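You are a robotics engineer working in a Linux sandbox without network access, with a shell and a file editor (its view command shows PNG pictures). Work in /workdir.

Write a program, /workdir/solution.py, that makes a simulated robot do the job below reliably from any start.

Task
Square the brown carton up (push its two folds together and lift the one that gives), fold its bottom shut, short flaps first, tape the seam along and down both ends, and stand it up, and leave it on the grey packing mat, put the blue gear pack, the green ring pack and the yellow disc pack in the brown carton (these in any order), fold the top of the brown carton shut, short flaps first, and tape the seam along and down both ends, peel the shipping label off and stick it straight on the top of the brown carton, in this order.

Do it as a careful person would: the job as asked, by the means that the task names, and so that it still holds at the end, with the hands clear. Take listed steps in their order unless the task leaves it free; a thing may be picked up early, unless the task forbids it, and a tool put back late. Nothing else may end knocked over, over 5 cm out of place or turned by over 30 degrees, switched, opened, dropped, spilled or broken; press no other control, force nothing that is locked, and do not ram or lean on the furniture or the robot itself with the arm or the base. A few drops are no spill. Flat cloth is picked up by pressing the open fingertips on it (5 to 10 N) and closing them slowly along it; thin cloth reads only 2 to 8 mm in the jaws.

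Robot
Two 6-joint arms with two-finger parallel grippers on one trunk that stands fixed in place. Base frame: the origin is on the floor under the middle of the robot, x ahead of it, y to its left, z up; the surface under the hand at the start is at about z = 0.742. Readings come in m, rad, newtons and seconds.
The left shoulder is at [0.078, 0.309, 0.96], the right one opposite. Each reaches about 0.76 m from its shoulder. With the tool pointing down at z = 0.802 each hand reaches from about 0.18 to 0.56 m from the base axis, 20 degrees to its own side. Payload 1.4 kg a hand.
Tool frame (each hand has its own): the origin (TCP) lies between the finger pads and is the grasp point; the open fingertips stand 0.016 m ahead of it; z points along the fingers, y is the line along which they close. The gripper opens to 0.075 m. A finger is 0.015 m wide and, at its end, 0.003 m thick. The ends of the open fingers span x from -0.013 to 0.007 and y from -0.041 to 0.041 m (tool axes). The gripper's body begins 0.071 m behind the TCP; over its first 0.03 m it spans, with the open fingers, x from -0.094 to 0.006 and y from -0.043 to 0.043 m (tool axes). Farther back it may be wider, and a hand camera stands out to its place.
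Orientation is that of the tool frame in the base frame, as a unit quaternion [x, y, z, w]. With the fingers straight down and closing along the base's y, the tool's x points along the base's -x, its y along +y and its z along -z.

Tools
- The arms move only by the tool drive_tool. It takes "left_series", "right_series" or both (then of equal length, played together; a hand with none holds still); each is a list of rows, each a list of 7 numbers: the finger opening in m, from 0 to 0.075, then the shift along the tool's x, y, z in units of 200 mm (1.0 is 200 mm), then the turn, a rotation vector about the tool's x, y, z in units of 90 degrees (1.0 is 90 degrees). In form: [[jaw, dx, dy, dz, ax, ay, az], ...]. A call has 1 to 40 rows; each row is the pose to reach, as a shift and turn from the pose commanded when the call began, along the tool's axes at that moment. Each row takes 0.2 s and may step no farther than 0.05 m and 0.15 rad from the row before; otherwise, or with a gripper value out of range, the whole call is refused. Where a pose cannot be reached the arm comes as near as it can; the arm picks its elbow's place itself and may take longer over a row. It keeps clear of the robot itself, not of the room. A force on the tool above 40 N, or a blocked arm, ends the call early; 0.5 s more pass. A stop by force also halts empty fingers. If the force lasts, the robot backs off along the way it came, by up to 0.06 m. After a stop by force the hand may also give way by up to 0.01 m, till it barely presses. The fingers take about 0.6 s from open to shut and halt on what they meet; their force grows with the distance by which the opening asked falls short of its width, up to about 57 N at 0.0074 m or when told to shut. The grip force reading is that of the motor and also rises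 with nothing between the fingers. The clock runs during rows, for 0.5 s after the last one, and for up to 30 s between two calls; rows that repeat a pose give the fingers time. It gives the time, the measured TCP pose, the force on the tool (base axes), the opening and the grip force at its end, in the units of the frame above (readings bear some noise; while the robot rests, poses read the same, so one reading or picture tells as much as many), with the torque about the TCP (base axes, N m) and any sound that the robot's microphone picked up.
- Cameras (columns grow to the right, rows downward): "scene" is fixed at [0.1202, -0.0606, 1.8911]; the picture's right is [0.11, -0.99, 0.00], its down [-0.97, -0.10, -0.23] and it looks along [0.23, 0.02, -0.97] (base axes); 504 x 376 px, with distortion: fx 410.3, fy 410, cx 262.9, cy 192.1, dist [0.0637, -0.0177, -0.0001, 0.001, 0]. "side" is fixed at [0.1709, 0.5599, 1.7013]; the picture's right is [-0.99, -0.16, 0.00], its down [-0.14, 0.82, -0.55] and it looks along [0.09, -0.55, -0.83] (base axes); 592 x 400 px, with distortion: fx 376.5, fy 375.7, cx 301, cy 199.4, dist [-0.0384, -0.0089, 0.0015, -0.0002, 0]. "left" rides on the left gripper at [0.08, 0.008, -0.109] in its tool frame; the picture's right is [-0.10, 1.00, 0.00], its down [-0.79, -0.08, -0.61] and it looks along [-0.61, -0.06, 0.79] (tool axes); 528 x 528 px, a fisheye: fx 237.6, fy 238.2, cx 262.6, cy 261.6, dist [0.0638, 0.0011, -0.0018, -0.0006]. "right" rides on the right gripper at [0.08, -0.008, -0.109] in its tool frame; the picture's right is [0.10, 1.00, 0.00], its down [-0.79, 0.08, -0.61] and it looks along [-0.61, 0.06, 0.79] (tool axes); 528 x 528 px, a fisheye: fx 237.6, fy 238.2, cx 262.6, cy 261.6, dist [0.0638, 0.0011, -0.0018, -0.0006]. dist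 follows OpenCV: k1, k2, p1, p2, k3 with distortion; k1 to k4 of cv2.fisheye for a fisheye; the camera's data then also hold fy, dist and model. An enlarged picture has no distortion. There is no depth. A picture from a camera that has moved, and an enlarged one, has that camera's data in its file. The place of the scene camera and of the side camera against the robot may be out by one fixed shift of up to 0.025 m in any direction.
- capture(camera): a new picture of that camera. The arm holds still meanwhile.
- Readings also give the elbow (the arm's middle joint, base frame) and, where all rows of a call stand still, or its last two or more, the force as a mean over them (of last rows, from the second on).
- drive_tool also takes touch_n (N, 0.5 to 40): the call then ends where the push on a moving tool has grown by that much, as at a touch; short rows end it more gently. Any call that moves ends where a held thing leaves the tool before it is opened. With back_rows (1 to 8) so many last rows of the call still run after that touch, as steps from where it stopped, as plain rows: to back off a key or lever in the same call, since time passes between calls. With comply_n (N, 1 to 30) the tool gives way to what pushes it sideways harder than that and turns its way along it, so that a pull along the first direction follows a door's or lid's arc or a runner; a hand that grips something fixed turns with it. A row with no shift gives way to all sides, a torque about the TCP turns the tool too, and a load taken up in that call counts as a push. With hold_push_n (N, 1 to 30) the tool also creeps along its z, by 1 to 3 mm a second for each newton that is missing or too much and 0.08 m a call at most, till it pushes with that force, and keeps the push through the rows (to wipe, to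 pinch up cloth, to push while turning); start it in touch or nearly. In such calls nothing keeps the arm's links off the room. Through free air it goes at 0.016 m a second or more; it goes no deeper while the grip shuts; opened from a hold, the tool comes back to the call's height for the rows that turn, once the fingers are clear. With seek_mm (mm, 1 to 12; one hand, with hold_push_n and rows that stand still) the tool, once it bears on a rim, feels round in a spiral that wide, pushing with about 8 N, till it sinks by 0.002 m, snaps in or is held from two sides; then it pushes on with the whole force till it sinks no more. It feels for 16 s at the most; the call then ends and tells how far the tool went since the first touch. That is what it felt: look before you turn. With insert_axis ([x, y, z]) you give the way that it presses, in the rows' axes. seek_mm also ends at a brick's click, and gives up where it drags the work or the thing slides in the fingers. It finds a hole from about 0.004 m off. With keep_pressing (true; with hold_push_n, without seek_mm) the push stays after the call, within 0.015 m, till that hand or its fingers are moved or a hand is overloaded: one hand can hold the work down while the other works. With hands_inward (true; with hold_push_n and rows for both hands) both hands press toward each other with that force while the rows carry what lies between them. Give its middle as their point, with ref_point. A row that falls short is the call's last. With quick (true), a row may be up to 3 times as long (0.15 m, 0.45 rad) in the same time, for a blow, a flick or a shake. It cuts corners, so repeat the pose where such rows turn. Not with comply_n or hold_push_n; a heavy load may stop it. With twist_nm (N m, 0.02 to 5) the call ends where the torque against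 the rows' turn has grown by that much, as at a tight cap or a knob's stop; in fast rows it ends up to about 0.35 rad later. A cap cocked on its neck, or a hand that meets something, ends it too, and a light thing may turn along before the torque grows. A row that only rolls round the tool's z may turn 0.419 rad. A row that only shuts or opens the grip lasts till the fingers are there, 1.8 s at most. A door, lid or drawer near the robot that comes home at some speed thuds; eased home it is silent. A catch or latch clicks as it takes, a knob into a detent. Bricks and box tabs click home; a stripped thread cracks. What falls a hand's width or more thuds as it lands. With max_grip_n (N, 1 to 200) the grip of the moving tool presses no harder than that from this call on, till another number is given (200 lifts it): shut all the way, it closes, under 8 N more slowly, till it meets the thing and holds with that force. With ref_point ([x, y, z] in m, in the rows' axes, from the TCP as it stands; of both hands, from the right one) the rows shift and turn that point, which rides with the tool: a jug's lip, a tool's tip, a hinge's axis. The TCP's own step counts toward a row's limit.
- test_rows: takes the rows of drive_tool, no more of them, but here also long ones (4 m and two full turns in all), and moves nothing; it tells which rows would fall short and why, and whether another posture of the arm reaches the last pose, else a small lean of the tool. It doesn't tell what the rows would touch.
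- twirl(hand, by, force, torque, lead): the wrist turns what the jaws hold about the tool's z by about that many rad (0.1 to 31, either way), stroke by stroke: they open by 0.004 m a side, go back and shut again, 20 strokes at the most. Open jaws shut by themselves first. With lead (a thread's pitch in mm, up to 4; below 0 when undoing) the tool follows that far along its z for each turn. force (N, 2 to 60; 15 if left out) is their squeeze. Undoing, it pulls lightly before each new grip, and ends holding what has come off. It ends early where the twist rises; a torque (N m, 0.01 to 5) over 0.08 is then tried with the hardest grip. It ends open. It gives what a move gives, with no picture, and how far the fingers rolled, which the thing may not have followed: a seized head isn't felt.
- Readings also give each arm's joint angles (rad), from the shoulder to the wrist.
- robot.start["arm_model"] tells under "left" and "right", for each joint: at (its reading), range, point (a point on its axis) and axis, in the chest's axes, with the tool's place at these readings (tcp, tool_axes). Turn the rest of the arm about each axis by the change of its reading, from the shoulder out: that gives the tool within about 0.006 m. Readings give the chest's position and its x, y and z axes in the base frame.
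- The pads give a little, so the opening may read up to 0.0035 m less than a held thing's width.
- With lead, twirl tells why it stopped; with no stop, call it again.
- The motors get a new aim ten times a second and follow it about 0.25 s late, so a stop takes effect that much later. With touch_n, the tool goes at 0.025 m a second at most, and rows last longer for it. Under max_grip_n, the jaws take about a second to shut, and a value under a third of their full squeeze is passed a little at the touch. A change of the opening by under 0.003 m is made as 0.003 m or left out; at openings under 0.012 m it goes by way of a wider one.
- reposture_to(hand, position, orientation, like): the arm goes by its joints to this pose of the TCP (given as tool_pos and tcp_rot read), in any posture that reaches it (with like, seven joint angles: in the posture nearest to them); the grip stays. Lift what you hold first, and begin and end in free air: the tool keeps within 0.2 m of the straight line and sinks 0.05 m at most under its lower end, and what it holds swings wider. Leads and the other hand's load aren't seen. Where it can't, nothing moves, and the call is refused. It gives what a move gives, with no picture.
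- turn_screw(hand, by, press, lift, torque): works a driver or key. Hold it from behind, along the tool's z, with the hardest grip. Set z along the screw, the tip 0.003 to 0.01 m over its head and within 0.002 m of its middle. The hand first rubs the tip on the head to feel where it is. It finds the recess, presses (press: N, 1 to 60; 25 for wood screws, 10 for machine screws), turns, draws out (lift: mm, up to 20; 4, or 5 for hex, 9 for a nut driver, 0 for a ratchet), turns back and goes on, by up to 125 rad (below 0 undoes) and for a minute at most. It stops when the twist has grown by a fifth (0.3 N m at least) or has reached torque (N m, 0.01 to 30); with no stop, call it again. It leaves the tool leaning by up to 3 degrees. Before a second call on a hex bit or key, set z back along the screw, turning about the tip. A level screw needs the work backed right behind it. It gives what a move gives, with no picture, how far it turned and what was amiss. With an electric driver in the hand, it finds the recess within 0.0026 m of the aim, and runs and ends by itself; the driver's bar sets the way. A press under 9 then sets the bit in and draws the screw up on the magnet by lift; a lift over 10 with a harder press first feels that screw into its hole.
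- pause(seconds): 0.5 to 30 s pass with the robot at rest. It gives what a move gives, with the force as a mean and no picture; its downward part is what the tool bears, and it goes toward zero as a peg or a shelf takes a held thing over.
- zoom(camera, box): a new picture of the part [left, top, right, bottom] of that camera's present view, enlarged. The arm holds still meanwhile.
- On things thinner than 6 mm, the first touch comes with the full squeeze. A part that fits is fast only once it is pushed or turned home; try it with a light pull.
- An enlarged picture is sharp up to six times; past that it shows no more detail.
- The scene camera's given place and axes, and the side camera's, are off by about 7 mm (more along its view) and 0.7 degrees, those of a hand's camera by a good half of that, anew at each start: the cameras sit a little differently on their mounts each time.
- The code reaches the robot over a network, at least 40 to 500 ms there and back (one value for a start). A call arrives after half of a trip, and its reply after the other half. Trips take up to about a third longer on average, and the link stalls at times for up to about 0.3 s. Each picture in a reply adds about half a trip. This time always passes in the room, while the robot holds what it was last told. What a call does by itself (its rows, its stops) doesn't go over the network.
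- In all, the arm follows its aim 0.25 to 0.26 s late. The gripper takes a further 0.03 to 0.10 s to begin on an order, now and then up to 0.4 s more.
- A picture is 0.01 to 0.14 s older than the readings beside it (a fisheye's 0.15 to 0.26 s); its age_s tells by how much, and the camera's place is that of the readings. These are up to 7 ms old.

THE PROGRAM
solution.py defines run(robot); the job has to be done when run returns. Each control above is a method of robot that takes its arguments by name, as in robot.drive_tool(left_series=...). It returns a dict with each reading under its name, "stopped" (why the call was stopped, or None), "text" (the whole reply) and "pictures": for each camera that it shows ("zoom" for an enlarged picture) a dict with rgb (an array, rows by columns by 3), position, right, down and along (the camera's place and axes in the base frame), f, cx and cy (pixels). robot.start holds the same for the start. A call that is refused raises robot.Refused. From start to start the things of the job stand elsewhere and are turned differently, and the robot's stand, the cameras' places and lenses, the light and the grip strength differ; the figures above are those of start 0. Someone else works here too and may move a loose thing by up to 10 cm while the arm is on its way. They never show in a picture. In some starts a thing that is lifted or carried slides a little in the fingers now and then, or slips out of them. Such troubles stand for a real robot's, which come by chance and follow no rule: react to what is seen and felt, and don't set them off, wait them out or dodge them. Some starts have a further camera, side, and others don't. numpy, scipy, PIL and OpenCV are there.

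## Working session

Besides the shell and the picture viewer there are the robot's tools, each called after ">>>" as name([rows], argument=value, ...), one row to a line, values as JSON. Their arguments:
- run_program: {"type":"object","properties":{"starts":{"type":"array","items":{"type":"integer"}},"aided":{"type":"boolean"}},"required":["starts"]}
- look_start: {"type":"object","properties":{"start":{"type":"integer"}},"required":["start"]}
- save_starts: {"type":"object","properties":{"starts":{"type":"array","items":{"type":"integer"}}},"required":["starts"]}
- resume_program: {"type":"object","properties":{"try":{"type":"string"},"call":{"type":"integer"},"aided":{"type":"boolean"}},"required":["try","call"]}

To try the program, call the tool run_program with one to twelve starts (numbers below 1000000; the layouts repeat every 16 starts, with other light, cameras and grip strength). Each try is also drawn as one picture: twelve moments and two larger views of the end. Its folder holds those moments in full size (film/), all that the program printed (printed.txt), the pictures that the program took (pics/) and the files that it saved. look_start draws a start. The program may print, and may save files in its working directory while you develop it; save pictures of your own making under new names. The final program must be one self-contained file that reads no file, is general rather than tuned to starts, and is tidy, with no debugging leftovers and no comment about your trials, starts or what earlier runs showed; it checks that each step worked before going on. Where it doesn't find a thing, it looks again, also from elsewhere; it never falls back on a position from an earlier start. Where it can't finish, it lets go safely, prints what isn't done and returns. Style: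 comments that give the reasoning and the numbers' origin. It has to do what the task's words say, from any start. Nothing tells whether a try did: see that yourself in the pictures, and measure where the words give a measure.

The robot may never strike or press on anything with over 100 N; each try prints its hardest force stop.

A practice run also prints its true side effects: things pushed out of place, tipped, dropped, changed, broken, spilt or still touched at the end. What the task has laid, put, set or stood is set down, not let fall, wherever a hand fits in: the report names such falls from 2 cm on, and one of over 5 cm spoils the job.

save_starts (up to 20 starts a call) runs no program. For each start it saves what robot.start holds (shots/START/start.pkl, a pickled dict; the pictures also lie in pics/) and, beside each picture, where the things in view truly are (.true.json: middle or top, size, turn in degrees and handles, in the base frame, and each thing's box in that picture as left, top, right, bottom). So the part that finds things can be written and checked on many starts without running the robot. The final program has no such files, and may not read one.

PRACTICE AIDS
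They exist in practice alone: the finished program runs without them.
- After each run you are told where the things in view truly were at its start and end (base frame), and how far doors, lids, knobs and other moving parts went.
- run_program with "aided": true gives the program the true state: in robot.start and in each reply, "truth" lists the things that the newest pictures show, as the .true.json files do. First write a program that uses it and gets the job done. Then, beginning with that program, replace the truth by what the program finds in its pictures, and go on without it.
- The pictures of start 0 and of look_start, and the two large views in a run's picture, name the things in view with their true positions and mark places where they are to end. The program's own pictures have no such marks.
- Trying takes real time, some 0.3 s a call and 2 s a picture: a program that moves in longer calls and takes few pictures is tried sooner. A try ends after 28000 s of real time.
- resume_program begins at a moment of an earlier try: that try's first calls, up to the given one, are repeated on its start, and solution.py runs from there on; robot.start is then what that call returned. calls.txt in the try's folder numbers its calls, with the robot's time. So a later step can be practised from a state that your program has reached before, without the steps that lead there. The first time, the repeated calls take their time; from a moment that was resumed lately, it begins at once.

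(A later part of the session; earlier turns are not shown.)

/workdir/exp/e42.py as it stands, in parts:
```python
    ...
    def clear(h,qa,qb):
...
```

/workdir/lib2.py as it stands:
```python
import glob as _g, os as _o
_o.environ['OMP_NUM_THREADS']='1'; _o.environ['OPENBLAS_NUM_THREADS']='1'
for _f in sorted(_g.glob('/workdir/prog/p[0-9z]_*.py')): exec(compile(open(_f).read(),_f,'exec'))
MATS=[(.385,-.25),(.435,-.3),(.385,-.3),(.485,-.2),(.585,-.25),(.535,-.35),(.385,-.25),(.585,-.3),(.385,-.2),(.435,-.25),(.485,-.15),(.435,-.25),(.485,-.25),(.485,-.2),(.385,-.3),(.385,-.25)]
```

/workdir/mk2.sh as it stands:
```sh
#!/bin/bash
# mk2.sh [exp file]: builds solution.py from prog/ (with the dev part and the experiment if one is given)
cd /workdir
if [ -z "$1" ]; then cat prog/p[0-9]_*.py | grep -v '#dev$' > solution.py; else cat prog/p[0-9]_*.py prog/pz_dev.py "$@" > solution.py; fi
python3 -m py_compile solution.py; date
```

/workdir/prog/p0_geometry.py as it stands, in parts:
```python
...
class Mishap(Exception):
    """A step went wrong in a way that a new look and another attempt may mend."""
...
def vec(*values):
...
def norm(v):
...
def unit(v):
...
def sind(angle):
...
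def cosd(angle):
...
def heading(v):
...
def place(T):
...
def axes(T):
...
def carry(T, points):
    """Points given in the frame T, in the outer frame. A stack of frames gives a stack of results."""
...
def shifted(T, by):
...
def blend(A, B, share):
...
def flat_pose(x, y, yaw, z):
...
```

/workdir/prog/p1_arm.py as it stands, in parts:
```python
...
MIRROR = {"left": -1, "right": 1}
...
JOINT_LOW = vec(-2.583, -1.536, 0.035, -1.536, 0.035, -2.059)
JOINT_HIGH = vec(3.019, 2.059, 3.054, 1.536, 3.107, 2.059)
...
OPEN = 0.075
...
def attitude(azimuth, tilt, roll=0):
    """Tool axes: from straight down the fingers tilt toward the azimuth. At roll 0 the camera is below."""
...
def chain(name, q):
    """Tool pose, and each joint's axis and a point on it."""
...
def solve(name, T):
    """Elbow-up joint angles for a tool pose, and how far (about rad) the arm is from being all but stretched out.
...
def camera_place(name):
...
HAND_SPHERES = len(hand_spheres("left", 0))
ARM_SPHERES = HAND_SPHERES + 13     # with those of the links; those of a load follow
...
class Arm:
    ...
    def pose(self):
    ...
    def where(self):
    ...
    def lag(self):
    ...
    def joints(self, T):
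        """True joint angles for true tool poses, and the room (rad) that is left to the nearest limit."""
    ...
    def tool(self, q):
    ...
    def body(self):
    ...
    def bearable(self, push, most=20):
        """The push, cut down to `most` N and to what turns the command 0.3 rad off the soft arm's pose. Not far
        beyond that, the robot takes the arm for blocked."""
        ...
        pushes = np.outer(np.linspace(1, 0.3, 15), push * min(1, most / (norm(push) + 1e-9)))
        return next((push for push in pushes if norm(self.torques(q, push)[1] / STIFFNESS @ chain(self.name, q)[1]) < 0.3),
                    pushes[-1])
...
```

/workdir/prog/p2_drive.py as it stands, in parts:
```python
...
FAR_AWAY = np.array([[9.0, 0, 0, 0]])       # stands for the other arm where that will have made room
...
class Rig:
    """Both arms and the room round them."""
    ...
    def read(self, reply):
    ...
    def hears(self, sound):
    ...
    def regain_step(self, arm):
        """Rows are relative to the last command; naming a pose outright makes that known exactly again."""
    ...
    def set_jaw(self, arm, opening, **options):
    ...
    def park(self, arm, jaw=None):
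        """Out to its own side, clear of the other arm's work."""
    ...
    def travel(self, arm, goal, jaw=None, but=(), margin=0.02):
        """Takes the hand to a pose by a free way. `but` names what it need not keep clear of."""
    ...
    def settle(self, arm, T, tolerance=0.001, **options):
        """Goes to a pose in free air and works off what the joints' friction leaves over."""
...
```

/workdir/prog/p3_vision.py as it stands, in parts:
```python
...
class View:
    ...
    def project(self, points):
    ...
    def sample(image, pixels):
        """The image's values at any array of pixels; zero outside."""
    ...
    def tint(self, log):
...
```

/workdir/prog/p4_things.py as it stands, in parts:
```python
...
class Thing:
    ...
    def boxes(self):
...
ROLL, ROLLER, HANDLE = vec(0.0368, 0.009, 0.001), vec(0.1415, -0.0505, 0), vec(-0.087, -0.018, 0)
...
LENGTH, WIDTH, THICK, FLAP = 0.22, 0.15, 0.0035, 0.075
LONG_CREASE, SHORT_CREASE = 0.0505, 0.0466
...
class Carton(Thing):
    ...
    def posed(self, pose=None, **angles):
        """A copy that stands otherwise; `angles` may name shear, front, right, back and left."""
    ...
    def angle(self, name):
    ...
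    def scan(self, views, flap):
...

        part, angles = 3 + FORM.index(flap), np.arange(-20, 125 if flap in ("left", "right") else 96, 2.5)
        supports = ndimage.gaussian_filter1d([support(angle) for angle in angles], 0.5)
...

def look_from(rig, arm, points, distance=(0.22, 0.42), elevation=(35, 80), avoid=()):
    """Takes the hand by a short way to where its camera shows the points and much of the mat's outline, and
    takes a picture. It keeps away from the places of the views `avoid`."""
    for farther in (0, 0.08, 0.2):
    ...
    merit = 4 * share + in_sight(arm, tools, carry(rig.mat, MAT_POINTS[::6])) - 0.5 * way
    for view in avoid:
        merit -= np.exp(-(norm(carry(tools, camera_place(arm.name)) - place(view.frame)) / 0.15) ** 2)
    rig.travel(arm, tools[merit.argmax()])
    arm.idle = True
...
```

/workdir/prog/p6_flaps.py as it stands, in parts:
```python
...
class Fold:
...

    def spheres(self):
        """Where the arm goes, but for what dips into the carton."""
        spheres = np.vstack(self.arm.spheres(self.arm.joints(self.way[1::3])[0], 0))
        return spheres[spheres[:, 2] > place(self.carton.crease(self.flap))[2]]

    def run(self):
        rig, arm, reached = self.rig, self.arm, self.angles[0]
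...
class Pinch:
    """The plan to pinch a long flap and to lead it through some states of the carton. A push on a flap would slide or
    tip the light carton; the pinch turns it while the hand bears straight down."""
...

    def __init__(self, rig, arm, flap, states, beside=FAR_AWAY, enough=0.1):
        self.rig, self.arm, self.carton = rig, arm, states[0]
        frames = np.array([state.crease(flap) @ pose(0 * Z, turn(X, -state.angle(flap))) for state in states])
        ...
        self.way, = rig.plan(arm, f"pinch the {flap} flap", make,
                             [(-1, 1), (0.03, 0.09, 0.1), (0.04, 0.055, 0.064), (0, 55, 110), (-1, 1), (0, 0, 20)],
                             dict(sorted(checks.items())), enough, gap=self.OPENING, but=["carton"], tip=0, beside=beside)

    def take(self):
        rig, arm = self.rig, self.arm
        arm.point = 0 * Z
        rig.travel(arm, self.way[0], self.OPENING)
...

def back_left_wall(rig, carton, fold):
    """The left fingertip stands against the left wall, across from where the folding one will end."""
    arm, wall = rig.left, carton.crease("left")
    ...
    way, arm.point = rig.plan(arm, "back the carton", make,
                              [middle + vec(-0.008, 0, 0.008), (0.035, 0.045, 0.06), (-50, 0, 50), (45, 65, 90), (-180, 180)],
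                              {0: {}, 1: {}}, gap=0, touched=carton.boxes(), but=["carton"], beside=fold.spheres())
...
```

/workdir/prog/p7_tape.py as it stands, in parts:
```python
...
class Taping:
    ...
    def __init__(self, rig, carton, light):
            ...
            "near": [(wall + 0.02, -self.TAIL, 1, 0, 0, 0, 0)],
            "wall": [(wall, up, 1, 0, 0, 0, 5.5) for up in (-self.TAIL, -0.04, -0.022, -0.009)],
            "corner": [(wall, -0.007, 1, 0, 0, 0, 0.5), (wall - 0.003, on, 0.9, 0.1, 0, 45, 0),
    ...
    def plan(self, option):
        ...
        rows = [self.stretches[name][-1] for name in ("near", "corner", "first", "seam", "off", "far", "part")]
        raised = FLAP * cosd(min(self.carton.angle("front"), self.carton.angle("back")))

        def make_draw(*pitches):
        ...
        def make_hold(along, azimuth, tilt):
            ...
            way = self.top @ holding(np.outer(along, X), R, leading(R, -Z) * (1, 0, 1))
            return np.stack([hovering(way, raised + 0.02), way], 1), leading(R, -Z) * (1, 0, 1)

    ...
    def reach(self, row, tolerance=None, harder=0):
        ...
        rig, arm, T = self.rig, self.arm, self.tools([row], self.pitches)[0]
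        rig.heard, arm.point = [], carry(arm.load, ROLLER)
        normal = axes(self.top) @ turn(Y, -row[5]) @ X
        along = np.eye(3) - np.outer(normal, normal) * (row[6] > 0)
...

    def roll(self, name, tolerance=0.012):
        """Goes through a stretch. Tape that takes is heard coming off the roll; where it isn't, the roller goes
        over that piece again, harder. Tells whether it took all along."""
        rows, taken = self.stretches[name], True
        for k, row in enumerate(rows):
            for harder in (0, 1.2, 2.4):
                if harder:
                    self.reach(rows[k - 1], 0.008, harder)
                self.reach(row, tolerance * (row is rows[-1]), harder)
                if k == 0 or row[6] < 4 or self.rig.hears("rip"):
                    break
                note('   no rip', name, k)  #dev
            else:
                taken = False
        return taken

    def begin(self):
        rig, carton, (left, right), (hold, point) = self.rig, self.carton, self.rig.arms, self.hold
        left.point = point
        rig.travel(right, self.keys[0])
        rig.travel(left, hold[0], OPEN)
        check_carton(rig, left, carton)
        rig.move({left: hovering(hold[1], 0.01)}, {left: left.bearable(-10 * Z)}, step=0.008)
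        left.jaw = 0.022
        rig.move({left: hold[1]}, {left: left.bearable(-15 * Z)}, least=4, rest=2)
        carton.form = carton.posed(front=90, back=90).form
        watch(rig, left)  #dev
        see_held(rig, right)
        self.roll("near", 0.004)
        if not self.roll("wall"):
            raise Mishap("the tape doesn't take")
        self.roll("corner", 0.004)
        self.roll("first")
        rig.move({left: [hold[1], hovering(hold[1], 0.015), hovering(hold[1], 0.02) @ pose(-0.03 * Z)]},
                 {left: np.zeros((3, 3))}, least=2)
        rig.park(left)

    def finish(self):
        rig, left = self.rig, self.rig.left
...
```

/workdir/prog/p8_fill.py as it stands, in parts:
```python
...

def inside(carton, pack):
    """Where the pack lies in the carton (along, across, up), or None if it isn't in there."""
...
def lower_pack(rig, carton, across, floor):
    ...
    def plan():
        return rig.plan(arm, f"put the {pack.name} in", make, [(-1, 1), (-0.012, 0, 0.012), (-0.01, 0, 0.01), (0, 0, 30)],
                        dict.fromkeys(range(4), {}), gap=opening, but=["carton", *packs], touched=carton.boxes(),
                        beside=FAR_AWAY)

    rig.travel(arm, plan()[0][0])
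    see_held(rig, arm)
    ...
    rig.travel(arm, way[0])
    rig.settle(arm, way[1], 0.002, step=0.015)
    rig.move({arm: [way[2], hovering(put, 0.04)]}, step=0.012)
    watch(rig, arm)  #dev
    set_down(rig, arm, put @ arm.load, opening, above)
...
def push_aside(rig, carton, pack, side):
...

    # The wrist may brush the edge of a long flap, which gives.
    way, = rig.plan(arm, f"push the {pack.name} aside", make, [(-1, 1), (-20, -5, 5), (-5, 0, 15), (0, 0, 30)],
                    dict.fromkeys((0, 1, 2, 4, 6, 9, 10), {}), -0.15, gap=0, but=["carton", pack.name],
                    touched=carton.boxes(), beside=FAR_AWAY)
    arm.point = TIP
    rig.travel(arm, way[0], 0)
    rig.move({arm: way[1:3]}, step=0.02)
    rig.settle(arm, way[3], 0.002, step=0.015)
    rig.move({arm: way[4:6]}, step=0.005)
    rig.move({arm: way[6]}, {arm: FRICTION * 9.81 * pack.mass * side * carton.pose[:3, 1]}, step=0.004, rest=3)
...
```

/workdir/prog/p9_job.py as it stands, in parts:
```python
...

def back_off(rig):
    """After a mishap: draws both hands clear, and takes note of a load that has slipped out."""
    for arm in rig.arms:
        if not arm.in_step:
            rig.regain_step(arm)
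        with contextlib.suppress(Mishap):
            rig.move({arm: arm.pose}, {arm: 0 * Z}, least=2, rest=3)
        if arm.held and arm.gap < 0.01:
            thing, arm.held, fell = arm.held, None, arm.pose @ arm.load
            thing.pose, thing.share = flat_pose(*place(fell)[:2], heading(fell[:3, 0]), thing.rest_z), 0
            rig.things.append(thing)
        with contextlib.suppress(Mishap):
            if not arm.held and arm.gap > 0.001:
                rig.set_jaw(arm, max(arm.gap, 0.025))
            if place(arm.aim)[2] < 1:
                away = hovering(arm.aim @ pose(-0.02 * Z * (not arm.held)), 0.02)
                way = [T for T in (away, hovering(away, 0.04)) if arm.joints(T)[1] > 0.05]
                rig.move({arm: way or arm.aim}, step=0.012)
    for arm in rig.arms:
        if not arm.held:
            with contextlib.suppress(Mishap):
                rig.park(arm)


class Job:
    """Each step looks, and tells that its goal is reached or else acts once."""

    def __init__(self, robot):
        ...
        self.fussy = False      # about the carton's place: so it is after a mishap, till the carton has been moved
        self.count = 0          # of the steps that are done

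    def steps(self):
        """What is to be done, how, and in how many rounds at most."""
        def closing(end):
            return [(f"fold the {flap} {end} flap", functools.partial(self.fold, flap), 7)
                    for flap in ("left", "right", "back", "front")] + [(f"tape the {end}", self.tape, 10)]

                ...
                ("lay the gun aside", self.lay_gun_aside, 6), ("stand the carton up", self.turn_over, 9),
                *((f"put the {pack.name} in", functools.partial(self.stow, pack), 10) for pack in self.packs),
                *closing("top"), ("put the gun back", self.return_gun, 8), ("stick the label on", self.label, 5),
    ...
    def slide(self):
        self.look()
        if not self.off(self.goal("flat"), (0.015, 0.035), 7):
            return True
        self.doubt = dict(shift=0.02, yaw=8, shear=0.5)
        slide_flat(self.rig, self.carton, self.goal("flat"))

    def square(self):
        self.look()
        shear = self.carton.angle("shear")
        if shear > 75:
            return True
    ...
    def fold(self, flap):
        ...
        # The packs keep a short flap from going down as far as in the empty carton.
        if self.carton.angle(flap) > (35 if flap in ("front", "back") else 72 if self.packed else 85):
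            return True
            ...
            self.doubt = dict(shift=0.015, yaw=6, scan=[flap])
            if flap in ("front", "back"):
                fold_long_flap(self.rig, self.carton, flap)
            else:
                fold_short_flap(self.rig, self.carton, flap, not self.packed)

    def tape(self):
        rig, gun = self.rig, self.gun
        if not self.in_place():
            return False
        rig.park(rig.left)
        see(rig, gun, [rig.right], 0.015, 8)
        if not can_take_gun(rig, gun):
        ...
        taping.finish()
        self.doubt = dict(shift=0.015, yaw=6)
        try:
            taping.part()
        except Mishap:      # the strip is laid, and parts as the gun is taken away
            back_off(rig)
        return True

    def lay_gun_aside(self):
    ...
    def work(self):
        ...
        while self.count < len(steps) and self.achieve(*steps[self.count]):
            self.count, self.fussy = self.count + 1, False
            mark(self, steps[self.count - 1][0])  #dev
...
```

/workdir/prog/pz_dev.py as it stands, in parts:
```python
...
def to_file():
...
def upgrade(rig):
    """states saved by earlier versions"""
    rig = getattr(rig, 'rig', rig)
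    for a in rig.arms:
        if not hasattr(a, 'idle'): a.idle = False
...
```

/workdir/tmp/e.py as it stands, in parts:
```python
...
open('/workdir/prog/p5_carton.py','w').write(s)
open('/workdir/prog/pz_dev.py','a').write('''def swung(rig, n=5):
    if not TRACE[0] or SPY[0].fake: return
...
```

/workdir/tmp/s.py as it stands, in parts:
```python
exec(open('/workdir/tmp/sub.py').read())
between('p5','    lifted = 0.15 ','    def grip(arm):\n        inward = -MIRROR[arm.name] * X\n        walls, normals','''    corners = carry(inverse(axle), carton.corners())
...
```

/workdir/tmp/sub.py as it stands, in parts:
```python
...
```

```bash
cd /workdir; cp -r prog prog_bak_103; sed -n '150,156p' prog/p8_fill.py; cat > tmp/e1.py <<'EOF'
exec(open('/workdir/tmp/sub.py').read())
# --- G
sub('p6', '''    def take(self):
        rig, arm = self.rig, self.arm
        arm.point = 0 * Z''', '''    def spheres(self):
        return np.vstack(self.arm.spheres(self.arm.joints(self.way)[0], self.OPENING))

    def take(self):
        rig, arm = self.rig, self.arm
        arm.point = 0 * Z''',
'''def back_left_wall(''', '''def true_up(rig, carton):
    """The squared carton rests some 6 degrees askew, so that a short flap would catch on a long wall. Each hand
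    pinches a long flap and slides its wall along, a little past square."""
    states = [carton, carton.posed(shear=90 + (90 - carton.angle("shear")) / 2)]
    back = Pinch(rig, rig.right, "back", states, enough=0.05)
    grips = back, Pinch(rig, rig.left, "front", states, back.spheres(), 0.05)
    rig.park(rig.left)
    for grip in grips:
        grip.take()
    ends = {grip.arm: grip.arm.where() + place(grip.way[2]) - place(grip.way[1]) for grip in grips}
    along = carton.pose[:3, 0]
    for _ in range(2):      # the joints' friction swallows a part of so short a move
        rig.move({arm: shifted(arm.aim, along * (along @ (end - arm.where()))) for arm, end in ends.items()}, least=2, rest=2)
    watch(rig, *rig.arms, level=1)  #dev
    for grip in grips:
        grip.let_go()
    carton.form = carton.posed(shear=90).form


def back_left_wall(''',
'middle + vec(-0.008, 0, 0.008)', 'middle + vec(0.006, 0.014, 0.022)',
'''    """The left fingertip stands against the left wall, across from where the folding one will end."""''',
'''    """The left fingertip stands against the left wall, about across from where the folding one will end. A little
    to the front of that, it works against the carton's wish to shear back."""''')
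sub('p4', 'np.arange(-20, 125 if flap in ("left", "right") else 96, 2.5)', 'np.arange(-20, 170 if flap in ("left", "right") else 96, 2.5)',
'''def look_from(rig, arm, points, distance=(0.22, 0.42), elevation=(35, 80), avoid=()):''', '''def look_from(rig, arm, points, distance=(0.22, 0.42), elevation=(35, 80), avoid=(), facing=0 * Z):''',
'''    takes a picture. It keeps away from the places of the views `avoid`."""''', '''    takes a picture. It keeps away from the places of the views `avoid`, and toward the side `facing`."""''',
'''    for view in avoid:
        merit -= np.exp(-(norm(carry(tools, camera_place(arm.name)) - place(view.frame)) / 0.15) ** 2)
''', '''    eyes = carry(tools, camera_place(arm.name))
    merit += 5 * unit(eyes - points.mean(0)) @ facing
    for view in avoid:
        merit -= np.exp(-(norm(eyes - place(view.frame)) / 0.15) ** 2)
''')
sub('p1', 'turns the command 0.3 rad off', 'turns the command 0.27 rad off', '[1]) < 0.3),', '[1]) < 0.27),')
# --- tape
sub('p7', '(wall, up, 1, 0, 0, 0, 5.5) for up', '(wall, up, 1, 0, 0, 0, 6.5) for up',
'''        raised = FLAP * cosd(min(self.carton.angle("front"), self.carton.angle("back")))
''', '''        front, back = self.carton.angle("front"), self.carton.angle("back")
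        over_edges = axes(self.top) @ (0, FLAP / 2 * (sind(front) - sind(back)), FLAP * cosd(min(front, back, 45)) + 0.02)
''',
'np.stack([hovering(way, raised + 0.02), way], 1)', 'np.stack([shifted(way, over_edges), way], 1)',
'''        rig.heard, arm.point = [], carry(arm.load, ROLLER)
''', '''        arm.point = carry(arm.load, ROLLER)
''')
between('p7', '    def roll(self', '    def finish(self', '''    def roll(self, name, tolerance=0.012):
        """Goes through a stretch. Tape that takes is heard coming off the roll; if it isn't, the roller goes over
        the stretch again, harder. Tells whether it took."""
        rows = self.stretches[name]
        for harder in (0, 2):
            self.rig.heard = []
            for row in rows:
                self.reach(row, tolerance * (row is rows[-1] or row is rows[0] and harder > 0), harder)
            if rows[-1][6] < 4 or self.rig.hears("rip"):
                return True
            note('   no rip', name)  #dev
        return False

    def begin(self):
        rig, carton, (left, right), (hold, point) = self.rig, self.carton, self.rig.arms, self.hold
        left.point = point
        rig.travel(right, self.keys[0])
        rig.travel(left, hold[0], OPEN)
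        check_carton(rig, left, carton)
        # Near their edges the flaps take less force. The hand leans toward the roller, lest that tip the carton.
        rig.move({left: hovering(hold[1], 0.01)}, {left: left.bearable(-11 * Z)}, step=0.008)
        rig.set_jaw(left, 0.022)
        rig.move({left: hold[1]}, {left: left.bearable(2.5 * self.top[:3, 0] - 15 * Z)}, least=4, rest=2)
        carton.form = carton.posed(front=50, back=50).form      # as they would spring back
        watch(rig, left, level=1)  #dev
        see_held(rig, right)
        self.roll("near", 0.004)
        if not self.roll("wall"):
            raise Mishap("the tape doesn't take")
        self.roll("corner", 0.004)
        self.roll("first")
        rig.move({left: [hold[1], hovering(hold[1], 0.015), hovering(hold[1], 0.02) @ pose(-0.03 * Z)]},
                 {left: np.zeros((3, 3))}, least=2)
        carton.form = carton.posed(front=90, back=90).form
        rig.park(left)

''')
open('/workdir/prog/p7_tape.py', 'a').write('''

def tape_lies(rig, carton):
    """Whether the strip shows all along the seam and on both end walls. It is 0.048 m wide, and more orange than the
    card beside it."""
    top, across = carton.pose @ pose(Z * (LONG_CREASE + THICK / 2)), np.arange(-0.064, 0.065, 0.004)
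    for arm in rig.arms:
        outward = MIRROR[arm.name] * X
        track = np.vstack([np.outer((0.1, 0.07, 0.04, 0.01), outward),
                           outward * (LENGTH / 2 + THICK) - np.outer((0.012, 0.022, 0.032), Z)])
        points = carry(top, track[:, None] + np.outer(across, Y))
        view = look_from(rig, arm, np.vstack(points), (0.2, 0.3), (30, 55), facing=axes(top) @ outward)
        tints = view.tint(view.sample(view.log, view.project(points))).sum(-1)
        contrast = np.median(tints[:, np.abs(across) < 0.014], 1) - np.median(tints[:, np.abs(across) > 0.038], 1)
        strip_seen(rig, carton, view, contrast, unit(place(view.frame) - points[5, 16]) @ axes(top))  #dev
        if contrast[:4].min() < 0.2:
            return False
    return True
''')
open('/workdir/prog/pz_dev.py', 'a').write('''def strip_seen(rig, carton, view, contrast, way):
    if SPY[0].fake: contrast[:] = 1; return
    dump(dict(views=[pack_view(view)], thing=carton, truth=SPY[0].truth, mat=rig.mat), 'strip_%d.pkl' % SPY[0].n)
    print('   strip', SPY[0].n, fmt(contrast, 100), fmt(way, 1, 2))
''')
# --- job
between('p9', 'def back_off', 'class Job', '''def back_off(rig):
    """After a mishap: ends both hands' pushes at once, takes note of a load that has slipped out, and draws clear."""
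    for arm in rig.arms:
        if not arm.in_step:
            rig.regain_step(arm)
    with contextlib.suppress(Mishap):
        rig.move({arm: arm.pose for arm in rig.arms}, dict.fromkeys(rig.arms, 0 * Z), least=2, rest=3)
    for arm in rig.arms:
        if arm.held and arm.gap < 0.01:
            thing, arm.held, fell = arm.held, None, arm.pose @ arm.load
            thing.pose, thing.share = flat_pose(*place(fell)[:2], heading(fell[:3, 0]), thing.rest_z), 0
            rig.things.append(thing)
        with contextlib.suppress(Mishap):
            if not arm.held and arm.gap > 0.001:
                rig.set_jaw(arm, max(arm.gap, 0.025))
            if np.delete(arm.body(), np.s_[HAND_SPHERES:ARM_SPHERES], 0)[:, 2].min() < 1:
                away = hovering(arm.aim @ pose(-0.02 * Z * (not arm.held)), 0.02)
                way = [T for T in (away, hovering(away, 0.04)) if arm.joints(T)[1] > 0.05]
                # Where the hand can't go straight up, the shoulder alone lifts it.
                rig.move({arm: way or arm.tool(arm.joints(arm.aim)[0] + (0, LIFTING, 0, 0, 0, 0))}, step=0.012)
    for arm in rig.arms:
        if not arm.held:
            with contextlib.suppress(Mishap):
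                rig.park(arm)


''')
sub('p9', '''        self.count = 0          # of the steps that are done
''', '''        self.count = 0          # of the steps that are done
        self.tries = 0          # of an act that the present step doesn't repeat without end
''',
'functools.partial(self.fold, flap), 7)', 'functools.partial(self.fold, flap), 9)', 'self.tape, 10)]', 'self.tape, 16)]',
'functools.partial(self.stow, pack), 10)', 'functools.partial(self.stow, pack), 16)',
'self.count, self.fussy = self.count + 1, False', 'self.count, self.tries, self.fussy = self.count + 1, 0, False',
'(35 if flap in', '(36 if flap in',
'''            if flap in ("front", "back"):
                fold_long_flap(self.rig, self.carton, flap)
''', '''            if flap in ("front", "back"):
                fold_long_flap(self.rig, self.carton, flap)
            elif flap == "left" and not self.packed and abs(self.carton.angle("shear") - 90) > 2.5 and not self.tries:
                self.tries = 1
                true_up(self.rig, self.carton)
''',
'''            else:
                fold_short_flap(self.rig''', '''            else:
                self.tries = 0
                fold_short_flap(self.rig''',
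'''        if not self.in_place():
            return False
        rig.park(rig.left)
        see(rig, gun''', '''        self.look()
        if self.tries and (tape_lies(rig, self.carton) or self.tries == 3 and self.carton.angle("front") > 75):
            return True
        for flap in ("back", "front"):      # the fingers that hold the flaps shut have to land outside their edges
            if self.carton.angle(flap) < 33:
                return self.fold(flap)
        if not self.in_place():
            return False
        rig.park(rig.left)
        see(rig, gun''',
'''        self.doubt = dict(shift=0.015, yaw=6)
        try:
            taping.part()
        except Mishap:      # the strip is laid, and parts as the gun is taken away
            back_off(rig)
        return True
''', '''        self.tries += 1
        taping.part()
''')
sub('pz', "    rig = getattr(rig, 'rig', rig)\n", "    if not hasattr(rig, 'tries'): rig.tries = 0\n    rig = getattr(rig, 'rig', rig)\n")
EOF
python3 tmp/e1.py; cat > tmp/t1.py <<'EOF'
exec(open('/workdir/lib2.py').read())
for n in ('left','right'):
    T=pose((.4,.2 if n=='left' else -.2,.95),attitude(0,30)); q=solve(n,T)[0]
    print(n,MIRROR[n],q,place(chain(n,q+(0,-.12,0,0,0,0))[0])-place(T))
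print(JOINT_LOW,JOINT_HIGH)
EOF
python3 tmp/t1.py
```

```text
    watch(rig, arm)  #dev
    rig.move({arm: way[7:]}, {arm: np.zeros((4, 3))}, step=0.02, least=2)
    pack.pose = shifted(pack.pose, side * (last - behind) * carton.pose[:3, 1])


# ---------------------------------------------------------------------------------------------------------
# The label. The leaflet shows it square to the seam, between the seam and a long edge.
left -1 [0.3269 0.028  1.9541 0.6592 1.732  0.2856] [-0.0011  0.0004  0.0401]
right 1 [0.3269 0.028  1.9541 0.6592 1.732  0.2856] [-0.0011 -0.0004  0.0401]
[-2.583 -1.536  0.035 -1.536  0.035 -2.059] [3.019 2.059 3.054 1.536 3.107 2.059]
```

```bash
cd /workdir; cat > tmp/e2.py <<'EOF'
exec(open('/workdir/tmp/sub.py').read())
sub('p9', '(0, LIFTING, 0, 0, 0, 0)', '(0, -0.12, 0, 0, 0, 0)')
sub('p8', '''def inside(carton, pack):''', '''def brushed(carton):
    """The carton's boxes, for a wrist that may brush the edges of the long flaps, which give."""
    return carton.posed(front=carton.angle("front") - 3, back=carton.angle("back") - 3).boxes()


def descend(rig, arm, top, bottom):
    """Goes down into the carton bit by bit, and up again if the wrist lands on the edge of a flap."""
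    rig.settle(arm, top, 0.002, step=0.015)
    for T in blend(top, bottom, np.linspace(0, 1, 5)[1:, None]):
        rig.move({arm: T}, step=0.012, least=2)
        if arm.lag()[2] < -0.012:
            rig.move({arm: top})
            raise Mishap("the wrist has met a flap")


def inside(carton, pack):''',
'touched=carton.boxes(),\n                        beside=FAR_AWAY)\n\n    rig.travel(arm, plan()', 'touched=brushed(carton),\n                        beside=FAR_AWAY)\n\n    rig.travel(arm, plan()',
'''    rig.settle(arm, way[1], 0.002, step=0.015)
    rig.move({arm: [way[2], hovering(put, 0.04)]}, step=0.012)
''', '''    descend(rig, arm, way[1], blend(*way[2:], 0.6))
    rig.move({arm: hovering(put, 0.025)}, step=0.012)
''',
'''    # The wrist may brush the edge of a long flap, which gives.
''', '', '''dict.fromkeys((0, 1, 2, 4, 6, 9, 10), {}), -0.15, gap=0, but=["carton", pack.name],
                    touched=carton.boxes(), beside=FAR_AWAY)''', '''dict.fromkeys((0, 1, 2, 4, 6, 9, 10), {}), 0.05, gap=0, but=["carton", pack.name],
                    touched=brushed(carton), beside=FAR_AWAY)''',
'''    rig.move({arm: way[1:3]}, step=0.02)
    rig.settle(arm, way[3], 0.002, step=0.015)
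''', '''    descend(rig, arm, way[1], way[3])
    rig.settle(arm, way[3], 0.002)
''')
EOF
python3 tmp/e2.py; cat tmp/all.sh; sed -n '1,200p' cal/fake.py | cut -c1-220
```

```text
#!/bin/bash
cd /workdir; (timeout 570 python3 tmp/k6.py $1 $2 $3 0 1 2 3 4 5 6 7 > tmp/o1 2>&1 &  timeout 570 python3 tmp/k6.py $1 $2 $3 8 9 10 11 12 13 14 15 > tmp/o2 2>&1; wait); cat tmp/o1 tmp/o2 | cut -c1-260
"""kinematic stand-in for the robot, to test reach and free ways on all layouts"""
exec(open('/workdir/cal/replay.py').read())
import json
def load_truth(s):
    T={}
    for f in glob.glob('/workdir/shots/%d/pics/*.true.json'%s):
        d=json.load(open(f))
        for t in (d if isinstance(d,list) else d.get('things',d)): T[t['name']]=t
    return T
class Kin:
    class Refused(Exception): pass
    def __init__(s,truth):
        s.T={h:pose((.27,-MIRROR[h]*.47,1.03),attitude(-MIRROR[h]*30,15)) for h in MIRROR}; s.gap={h:.075 for h in MIRROR}; s.start=s.reply(); s.start['truth']=list(truth.values()); s.held=.003
    def reply(s):
        r=dict(text='heard: rip',stopped=None,time=0)
        for h in MIRROR: r.update({h+'_tool_pos':place(s.T[h]),h+'_tcp_rot':Rotation.from_matrix(axes(s.T[h])).as_quat(),h+'_finger_gap':s.gap[h],h+'_ft_force':[0,0,0]})
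        return r
    def drive_tool(s,**kw):
        for h in MIRROR:
            if h+'_series' in kw: r=np.array(kw[h+'_series'][-1]); s.T[h]=s.T[h]@pose(r[1:4]*.2,from_rotvec(r[4:]*math.pi/2)); s.gap[h]=max(r[0],s.held)
        return s.reply()
    def reposture_to(s,**kw): return s.reply()
def fake_rig(l):
    T=load_truth(l); spy=Spy(Kin(T)); spy.fake=1; rig=Rig(spy); rig.mat=flat_pose(*MATS[l],0,MAT_Z)
    rig.boxes['leaflet']=rig.mat@pose((0.39,-0.09,0.07),turn(Y,36)),vec(.11,.3,.2)
    for a in rig.arms: a.command_for=lambda q,push,before,a=a: chain(a.name,q)[0]; a.link_angles=lambda a=a:a.q; a.error=a.error*0
    rig.lose_step(rig.arms)
    c=Carton(); t=T['brown carton inside']; p=carry(tpose(t,np.eye(4),'top'),vec(.075,.045,0)); c.lay(p[0],p[1],t['yaw'],False)
    gun=new_gun(); gun.pose=flat_pose(MATS[l][0]-.016,MATS[l][1]-.341,10,.769); fe=new_feeder(); fe.pose=tpose(T['shipping label'],np.eye(4))@pose(-LABEL_PLACE)
    ps=[new_pack(k) for k in PACK_SIZES]
    for p,n in zip(ps,('blue gear pack','green ring pack','yellow disc pack')): p.pose=tpose(T[n],np.eye(4))
    rig.things=[c,gun,fe]+ps
    return rig
def take_view(rig,arm):
    class V: frame=arm.aim@pose(camera_place(arm.name)); mount=np.eye(4)
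    return V
def _fit(self,*a,**k): self.share=1; return 1
Thing.fit=_fit
Carton.scan=lambda *a:None

_pick_up=pick_up
def pick_up(rig,arm,thing,grip,opening,width,*a,**k):
    rig.robot.r.held=width; _pick_up(rig,arm,thing,grip,opening,width,*a,**k); rig.robot.r.held=.003
Carton.merit=lambda s,v:1

_ls=[0]
def label_shows(rig,c): _ls[0]+=1; return _ls[0]%2==0
def take_view(rig,arm):
    class V: frame=arm.aim@pose(camera_place(arm.name)); mount=np.eye(4)
    return V
```

```bash
cd /workdir; cat >> cal/fake.py <<'EOF'
_take_view=take_view
def take_view(rig,arm):
    v=_take_view(rig,arm); v.log=0; v.project=lambda p:p; v.sample=lambda l,p:p; v.tint=lambda p:p; return v
def strip_seen(rig,carton,view,contrast,way): contrast[:]=1; print('   strip',fmt(way,1,2))
EOF
cat tmp/k6.py; tmp/all.sh 1 5 13 | grep -v '^==' | awk '{printf "%s|", $0} END{print ""}' | sed 's/|L/\nL/g; s/  */ /g' | cut -c1-900
```

```text
# whole job from a given step on the fake: k6.py LEVEL first last layouts
exec(open('/workdir/cal/fake.py').read()); LEVEL=int(sys.argv[1]); first,last=int(sys.argv[2]),int(sys.argv[3])
def mark(job,name): 
    if LEVEL>=0: o.append('%d:'%job.count+fmt([f for f,n in FREE],1,2)); FREE.clear()
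_ach=Job.achieve
def achieve(self,what,step,rounds):
    for _ in range(rounds):
        try:
            self.empty_hands()
            if step(): return True
        except Mishap as e: o.append(str(e)); return False
Job.achieve=achieve
_print=print
def print(*a,**k):
    if not str(a[0]).startswith(('Not done','The job')): _print(*a,**k)
for l in (map(int,sys.argv[4:]) if sys.argv[4:] else range(16)):
    t0=time.time(); FREE.clear(); o=[]; rig=fake_rig(l); job=Job(rig.robot); job.rig=rig; job.carton,job.gun,job.feeder,b,g,y=rig.things; job.packs=[g,b,y]; job.gun_home=job.gun.pose; c=job.carton
    def put(g): c.lay(*place(g)[:2],heading(g[:3,0]),True)
    job.count=1; job.achieve('room',job.make_room,6); mark(job,'')
    if first>4: c.form[0]=87; put(job.goal('bottom up'))
    if first>8: c.form[1:5]=41,102,41,102
    if first>9: c.form[1:5]=90,102,90,102
    if first>11: c.form[5:]=c.form[1:5]; c.form[1:5]=0; put(job.goal('upright'))
    if first>14:
        for p,at in zip(job.packs,((0,.048,.027),(0,-.008,.027),(0,-.008,.056))): p.pose=c.foot@pose(at); job.packed[p]=pose(at)
    if first>18: c.form[1:5]=41,90,41,90
    if first>19: c.form[1:5]=90
    job.count=first; STOP[0]=last+1; job.work()
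    print(l,fmt(place(c.pose)),*o,'%.0fs'%(time.time()-t0),flush=True)
 plan r pinch the back flap -1.73 [-0 30 41 18 -0 1] 0:j4+ 3:j4+|0 [440 -165 867] 1:[1.00] the right hand has no room to pinch the back flap 1s| plan r pinch the back flap -1.84 [146 91 41 0 -1 0] 0:j4+ 3:j4+|1 [440 -210 867] 1:[] the right hand has no room to pinch the back flap 0s| plan r pinch the back flap -1.85 [0 91 42 0 -206 1] 0:j4+ 3:j4+|2 [440 -210 867] 1:[1.00] the right hand has no room to pinch the back flap 1s| plan r pinch the back flap -1.60 [-1 30 40 42 139 2] 3:j4+|3 [440 -165 867] 1:[] the right hand has no room to pinch the back flap 0s| plan r pinch the back flap -1.72 [-1 30 41 19 -0 1] 0:j4+ 3:j4+|4 [445 -165 867] 1:[1.00] the right hand has no room to pinch the back flap 1s| plan l bring the blue pack -3.51 [1 60 1 1 261] 2:reach| plan r pinch the back flap -1.81 [1 91 40 0 1 1] 0:j4+ 3:j4+|5 [440 -260 867] 1:[-3.51 1.00] the right hand has no room to pinch the ba
```

```bash
cd /workdir; cat > tmp/e3.py <<'EOF'
exec(open('/workdir/tmp/sub.py').read())
sub('p6', '''    back = Pinch(rig, rig.right, "back", states, enough=0.05)
    grips = back, Pinch(rig, rig.left, "front", states, back.spheres(), 0.05)
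    rig.park(rig.left)
''', '''    back = Pinch(rig, rig.left, "back", states, enough=0.05)
    grips = back, Pinch(rig, rig.right, "front", states, back.spheres(), 0.05)
    rig.park(rig.right)
''')
EOF
python3 tmp/e3.py; tmp/all.sh 1 5 5 | cut -c1-200
```

```text
0 [440 -165 867] 1:[1.00] 6:[0.58 0.56 1.00 1.00] 3s
1 [440 -210 867] 1:[] 6:[0.51 0.39 0.99 1.00] 3s
   plan l pinch the back flap 0.21 [1 95 56 74 -132 0] 1:T6#30=2 2:T6#40=1
2 [440 -210 867] 1:[1.00] 6:[0.21 0.39 1.00 1.00] 3s
3 [440 -165 867] 1:[] 6:[0.68 0.52 0.99 1.00] 3s
4 [445 -165 867] 1:[1.00] 6:[0.73 0.52 0.97 1.00] 4s
   plan l bring the blue pack -3.51 [1 60 1 1 261] 2:reach
   plan l pinch the back flap 0.21 [1 95 53 75 -219 1] 1:T6#30=2 2:T6#40=1
5 [440 -260 867] 1:[-3.51 1.00] 6:[0.21 0.39 0.97 1.00] 4s
6 [440 -165 867] 1:[] 6:[0.68 0.52 0.99 1.00] 2s
   plan l pinch the back flap 0.21 [1 95 56 74 -132 0] 1:T6#30=2 2:T6#40=1
7 [445 -210 867] 1:[1.00] 6:[0.21 0.37 1.00 1.00] 3s
8 [440 -165 867] 1:[] 6:[0.68 0.52 0.99 1.00] 3s
9 [440 -165 867] 1:[] 6:[0.68 0.52 0.99 1.00] 3s
10 [440 -165 867] 1:[] 6:[0.68 0.52 0.99 1.00] 2s
11 [440 -165 867] 1:[1.00] 6:[0.59 0.56 0.96 1.00] 3s
12 [440 -165 867] 1:[1.00] 6:[0.58 0.56 1.00 1.00] 3s
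13 [440 -165 867] 1:[] 6:[0.68 0.52 0.99 1.00] 3s
14 [440 -210 867] 1:[] 6:[0.51 0.39 0.99 1.00] 3s
15 [440 -165 867] 1:[] 6:[0.68 0.52 0.99 1.00] 2s
```

```bash
cd /workdir; sed -n '/^def hand_spheres/,/^class Arm/p' prog/p1_arm.py; tmp/all.sh 3 5 5 | grep pinch | sort | uniq -c | cut -c1-150 | head -30
```

```text
def hand_spheres(name, gap):
    """The hand in its tool frame, measured in pictures: two tapering fingers, their carriages, the rail, the
    motor and the camera on its stalk."""
    finger = np.vstack([beads((0.005, 0.002, 0.006), (0.007, 0.002, -0.05), 5, 0.002),
                        beads((-0.015, 0.002, 0.004), (-0.09, 0.002, -0.05), 6, 0.002),
                        beads((0.004, 0.006, 0.003), (0.006, 0.033, -0.05), 5, 0.002),
                        beads((-0.015, 0.006, 0.003), (-0.06, 0.033, -0.05), 5, 0.002),
                        beads((0.004, 0.002, 0.014), (-0.006, 0.002, 0.014), 2, 0.002),
                        beads((0, 0.026, -0.062), (-0.092, 0.026, -0.062), 5, 0.012)]) + vec(0, gap / 2, 0, 0)
    rail = [beads((-0.002, y, -0.08), (-0.086, y, -0.08), 4, 0.012) for y in (-0.033, 0, 0.033)]
    return np.vstack([finger, finger * vec(1, -1, 1, 1), *rail,
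                      beads((-0.044, 0, -0.115), (-0.044, 0, -0.175), 3, 0.033),
                      beads((0, 0, -0.12), (0.06, 0, -0.115), 4, 0.009), np.r_[camera_place(name), 0.018]])


HAND_SPHERES = len(hand_spheres("left", 0))
ARM_SPHERES = HAND_SPHERES + 13     # with those of the links; those of a load follow


def leading(R, direction):
    """The corner of the shut fingertips that lies foremost in a direction, in the tool's frame."""
    corners = np.array([(x, y, TIP[2]) for x in (-0.008, 0.005) for y in (-0.003, 0.003)])
    return corners[np.argmax((np.asarray(direction)[..., None, :] @ R @ corners.T)[..., 0, :], -1)]


def gripping(R, direction):
    """Whether the shut fingertips hold on card when they press that way. They do with their outer side, and
    slide with their end or their narrow edges."""
    return np.abs(R[..., 1] @ direction) > 0.68


def rise_of(R, points):
    """How far points of the tool lie above the lowest corner of its shut fingertips."""
    return (R @ (points - leading(R, -Z))[..., None])[..., 2, 0]


def carry_spheres(T, spheres):
    centres = carry(T, spheres[:, :3])
    return np.concatenate([centres, np.broadcast_to(spheres[:, 3:], centres.shape[:-1] + (1,))], -1)


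class Arm:
      1    plan l pinch the back flap 0.21 [1 95 53 75 -219 1] 1:T6#30=2 2:T6#40=1
      2    plan l pinch the back flap 0.21 [1 95 56 74 -132 0] 1:T6#30=2 2:T6#40=1
      2    plan l pinch the back flap 0.51 [162 66 63 62 -1 0] 1:reach 2:T6#32=7
      2    plan l pinch the back flap 0.58 [1 68 58 55 -1 1] 1:T6#32=8 2:T6#32=8
      1    plan l pinch the back flap 0.59 [1 69 62 55 -19 5] 1:T6#43=8 2:T6#31=7
      7    plan l pinch the back flap 0.68 [1 37 57 62 -1 0] 1:T6#56=13 2:T6#56=13
      1    plan l pinch the back flap 0.73 [0 64 64 59 -79 1] 1:reach 2:reach
      1    plan r pinch the front flap 0.37 [1 90 40 0 -1 0] 0:j4+ 3:j4+
      2    plan r pinch the front flap 0.39 [1 90 40 0 -1 0] 0:j4+ 3:j4+
      1    plan r pinch the front flap 0.39 [1 90 40 0 -63 0] 0:j4+ 3:j4+
      1    plan r pinch the front flap 0.39 [284 86 40 0 -1 0] 0:j4+ 3:j4+
      1    plan r pinch the front flap 0.52 [0 30 41 23 -0 0] 0:j4+ 3:j4+
      7    plan r pinch the front flap 0.52 [185 30 42 23 -262 0] 0:j4+ 3:j4+
      2    plan r pinch the front flap 0.56 [0 30 40 25 -0 0] 0:j4+ 3:j4+
      1    plan r pinch the front flap 0.56 [1 30 40 26 -125 0] 0:j4+ 3:j4+
```

```bash
cd /workdir; cat > tmp/e3.py <<'EOF'
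exec(open('/workdir/tmp/sub.py').read())
between('p6', 'def true_up', 'def back_left_wall', '''def true_up(rig, carton):
    """The squared carton rests some 6 degrees askew, so that a short flap would catch on a long wall. The left hand
    holds the front flap, and the right one swings the right wall round by its flap, a little past square."""
    shear, end = carton.angle("shear"), 90 + (90 - carton.angle("shear")) / 2
    swung_round = carton.posed(shifted(carton.pose, carton.pose[:3, 0] * WIDTH / 2 * (cosd(end) - cosd(shear))), shear=end)
    lever = Pinch(rig, rig.right, "right", [carton, swung_round], spots=[(-1, -0.5), (-0.052, -0.045, -0.03)])
    hold = Pinch(rig, rig.left, "front", [carton, carton], lever.spheres(), spots=[(-1, 1), (0, 0.04, 0.06)])
    rig.park(rig.right)
    hold.take()
    lever.take()
    lever.lead(0 * Z, step=0.004, rest=4)
    watch(rig, *rig.arms, level=1)  #dev
    lever.let_go()
    hold.let_go()
    carton.pose, carton.form = blend(carton.pose, swung_round.pose, 0.6), carton.posed(shear=90).form


''')
sub('p6', 'beside=FAR_AWAY, enough=0.1):\n', 'beside=FAR_AWAY, enough=0.1, spots=((-1, 1), (0.03, 0.09, 0.1))):\n        """`spots` are the ranges for the end from which the hand comes, and for how near to that end it takes hold."""\n',
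'[(-1, 1), (0.03, 0.09, 0.1), (0.04, 0.055, 0.064),', '[*spots, (0.04, 0.055, 0.064),', 'The plan to pinch a long flap and', 'The plan to pinch a flap and')
EOF
python3 tmp/e3.py; tmp/all.sh 3 5 5 | grep -E 'pinch|room' | sort | uniq -c | cut -c1-150 | head -30
```

```text
      9    plan l pinch the front flap 1.00 [-0 37 54 53 -1 0]
      1    plan l pinch the front flap 1.00 [-0 39 54 51 -0 2]
      5    plan l pinch the front flap 1.00 [-1 38 53 48 -1 0]
      1    plan l pinch the front flap 1.00 [-60 40 53 48 -0 2]
      1    plan r pinch the right flap 0.95 [-1 -39 54 28 -120 0]
      9    plan r pinch the right flap 1.00 [-1 -41 59 21 -1 0]
      5    plan r pinch the right flap 1.00 [-1 -43 54 27 -136 0]
      1    plan r pinch the right flap 1.00 [-1 -43 57 28 -124 0]
```

```bash
cd /workdir; tmp/all.sh 0 6 19 | cut -c1-330 | sed 's/1\.00/1/g; s/0\././g' | awk '{print substr($0,1,40) " ... " substr($0,length($0)-130)}'; cat > exp/g1.py <<'EOF'

def spied(name, cam='scene'):
    """logs every move made inside the function of that name"""
    owner, key = (globals(), name) if '.' not in name else (None, name.split('.')[1])
    f = globals()[name] if owner else getattr(globals()[name.split('.')[0]], key)
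    def g(*a, **k):
        global LEVEL
        old, lv = Rig.move, LEVEL; print('  >', name); spy_moves(None, cam); LEVEL = 3
        try: return f(*a, **k)
        finally: Rig.move = old; LEVEL = lv
    if owner: owner[key] = g
    else: setattr(globals()[name.split('.')[0]], key, g)
def run(robot):
    global LEVEL; LEVEL=1; TRACE[:]=[4,'b']; to_file(); STOP[0]=12
    spied('roll_over')
    spy = Spy(robot)
    if abs(spy.truth['grey packing mat']['top'][0]-.435)<.01: SPOIL[0]=.01
    try: Job(spy).work()
    except Exception:
        import traceback; print('END', traceback.format_exc()[-600:])
    print('END real %.0f cpu %.0f'%(_time.time()-SPY[0].t0,_time.process_time()))
EOF
./mk2.sh exp/g1.py
```

```text
0 [440 -165 867] 1:[1] 7:[1 .26] 8:[-.08 ... 0 [440 -165 867] 1:[1] 7:[1 .26] 8:[-.08 .51] the right hand has no room to pinch the front flap 10s
1 [440 -210 867] 1:[] 7:[1 .26] 8:[-.01  ... 1 [440 -210 867] 1:[] 7:[1 .26] 8:[-.01 .37 -.00 .37] the right hand has no room to pinch the front flap 14s
2 [440 -210 867] 1:[1] 7:[.91 .31] 8:[-. ... 2 [440 -210 867] 1:[1] 7:[.91 .31] 8:[-.08 .37 -.01 .35] the right hand has no room to pinch the front flap 15s
3 [440 -165 867] 1:[] 7:[1 .26] 8:[-.00  ... 3 [440 -165 867] 1:[] 7:[1 .26] 8:[-.00 .54] the right hand has no room to pinch the front flap 10s
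4 [445 -165 867] 1:[1] 7:[.96 .27] 8:[-. ... 4 [445 -165 867] 1:[1] 7:[.96 .27] 8:[-.01 .59] the right hand has no room to pinch the front flap 11s
5 [440 -260 867] 1:[-3.51 1] 7:[1 .27] 8 ... 5 [440 -260 867] 1:[-3.51 1] 7:[1 .27] 8:[.03 .15 -.02 .11] the right hand has no room to pinch the front flap 16s
6 [440 -165 867] 1:[] 7:[1 .26] 8:[-.00  ... 6 [440 -165 867] 1:[] 7:[1 .26] 8:[-.00 .54] the right hand has no room to pinch the front flap 10s
7 [445 -210 867] 1:[1] 7:[.91 .31] 8:[-. ... 7 [445 -210 867] 1:[1] 7:[.91 .31] 8:[-.08 .35 -.01 .35] the right hand has no room to pinch the front flap 15s
8 [440 -165 867] 1:[] 7:[1 .26] 8:[-.00  ... 8 [440 -165 867] 1:[] 7:[1 .26] 8:[-.00 .54] the right hand has no room to pinch the front flap 10s
9 [440 -165 867] 1:[] 7:[1 .26] 8:[-.00  ... 9 [440 -165 867] 1:[] 7:[1 .26] 8:[-.00 .54] the right hand has no room to pinch the front flap 9s
10 [440 -165 867] 1:[] 7:[1 .26] 8:[-.00 ... 10 [440 -165 867] 1:[] 7:[1 .26] 8:[-.00 .54] the right hand has no room to pinch the front flap 10s
11 [440 -165 867] 1:[1] 7:[.93 .26] 8:[- ... 11 [440 -165 867] 1:[1] 7:[.93 .26] 8:[-.03 .44] the right hand has no room to pinch the front flap 11s
12 [440 -165 867] 1:[1] 7:[1 .26] 8:[-.0 ... 12 [440 -165 867] 1:[1] 7:[1 .26] 8:[-.08 .51] the right hand has no room to pinch the front flap 11s
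13 [440 -165 867] 1:[] 7:[1 .26] 8:[-.00 ... 13 [440 -165 867] 1:[] 7:[1 .26] 8:[-.00 .54] the right hand has no room to pinch the front flap 10s
14 [440 -210 867] 1:[] 7:[1 .26] 8:[-.01 ... 14 [440 -210 867] 1:[] 7:[1 .26] 8:[-.01 .37 -.00 .37] the right hand has no room to pinch the front flap 14s
15 [440 -165 867] 1:[] 7:[1 .26] 8:[-.00 ... 15 [440 -165 867] 1:[] 7:[1 .26] 8:[-.00 .54] the right hand has no room to pinch the front flap 10s
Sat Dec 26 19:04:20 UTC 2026
```

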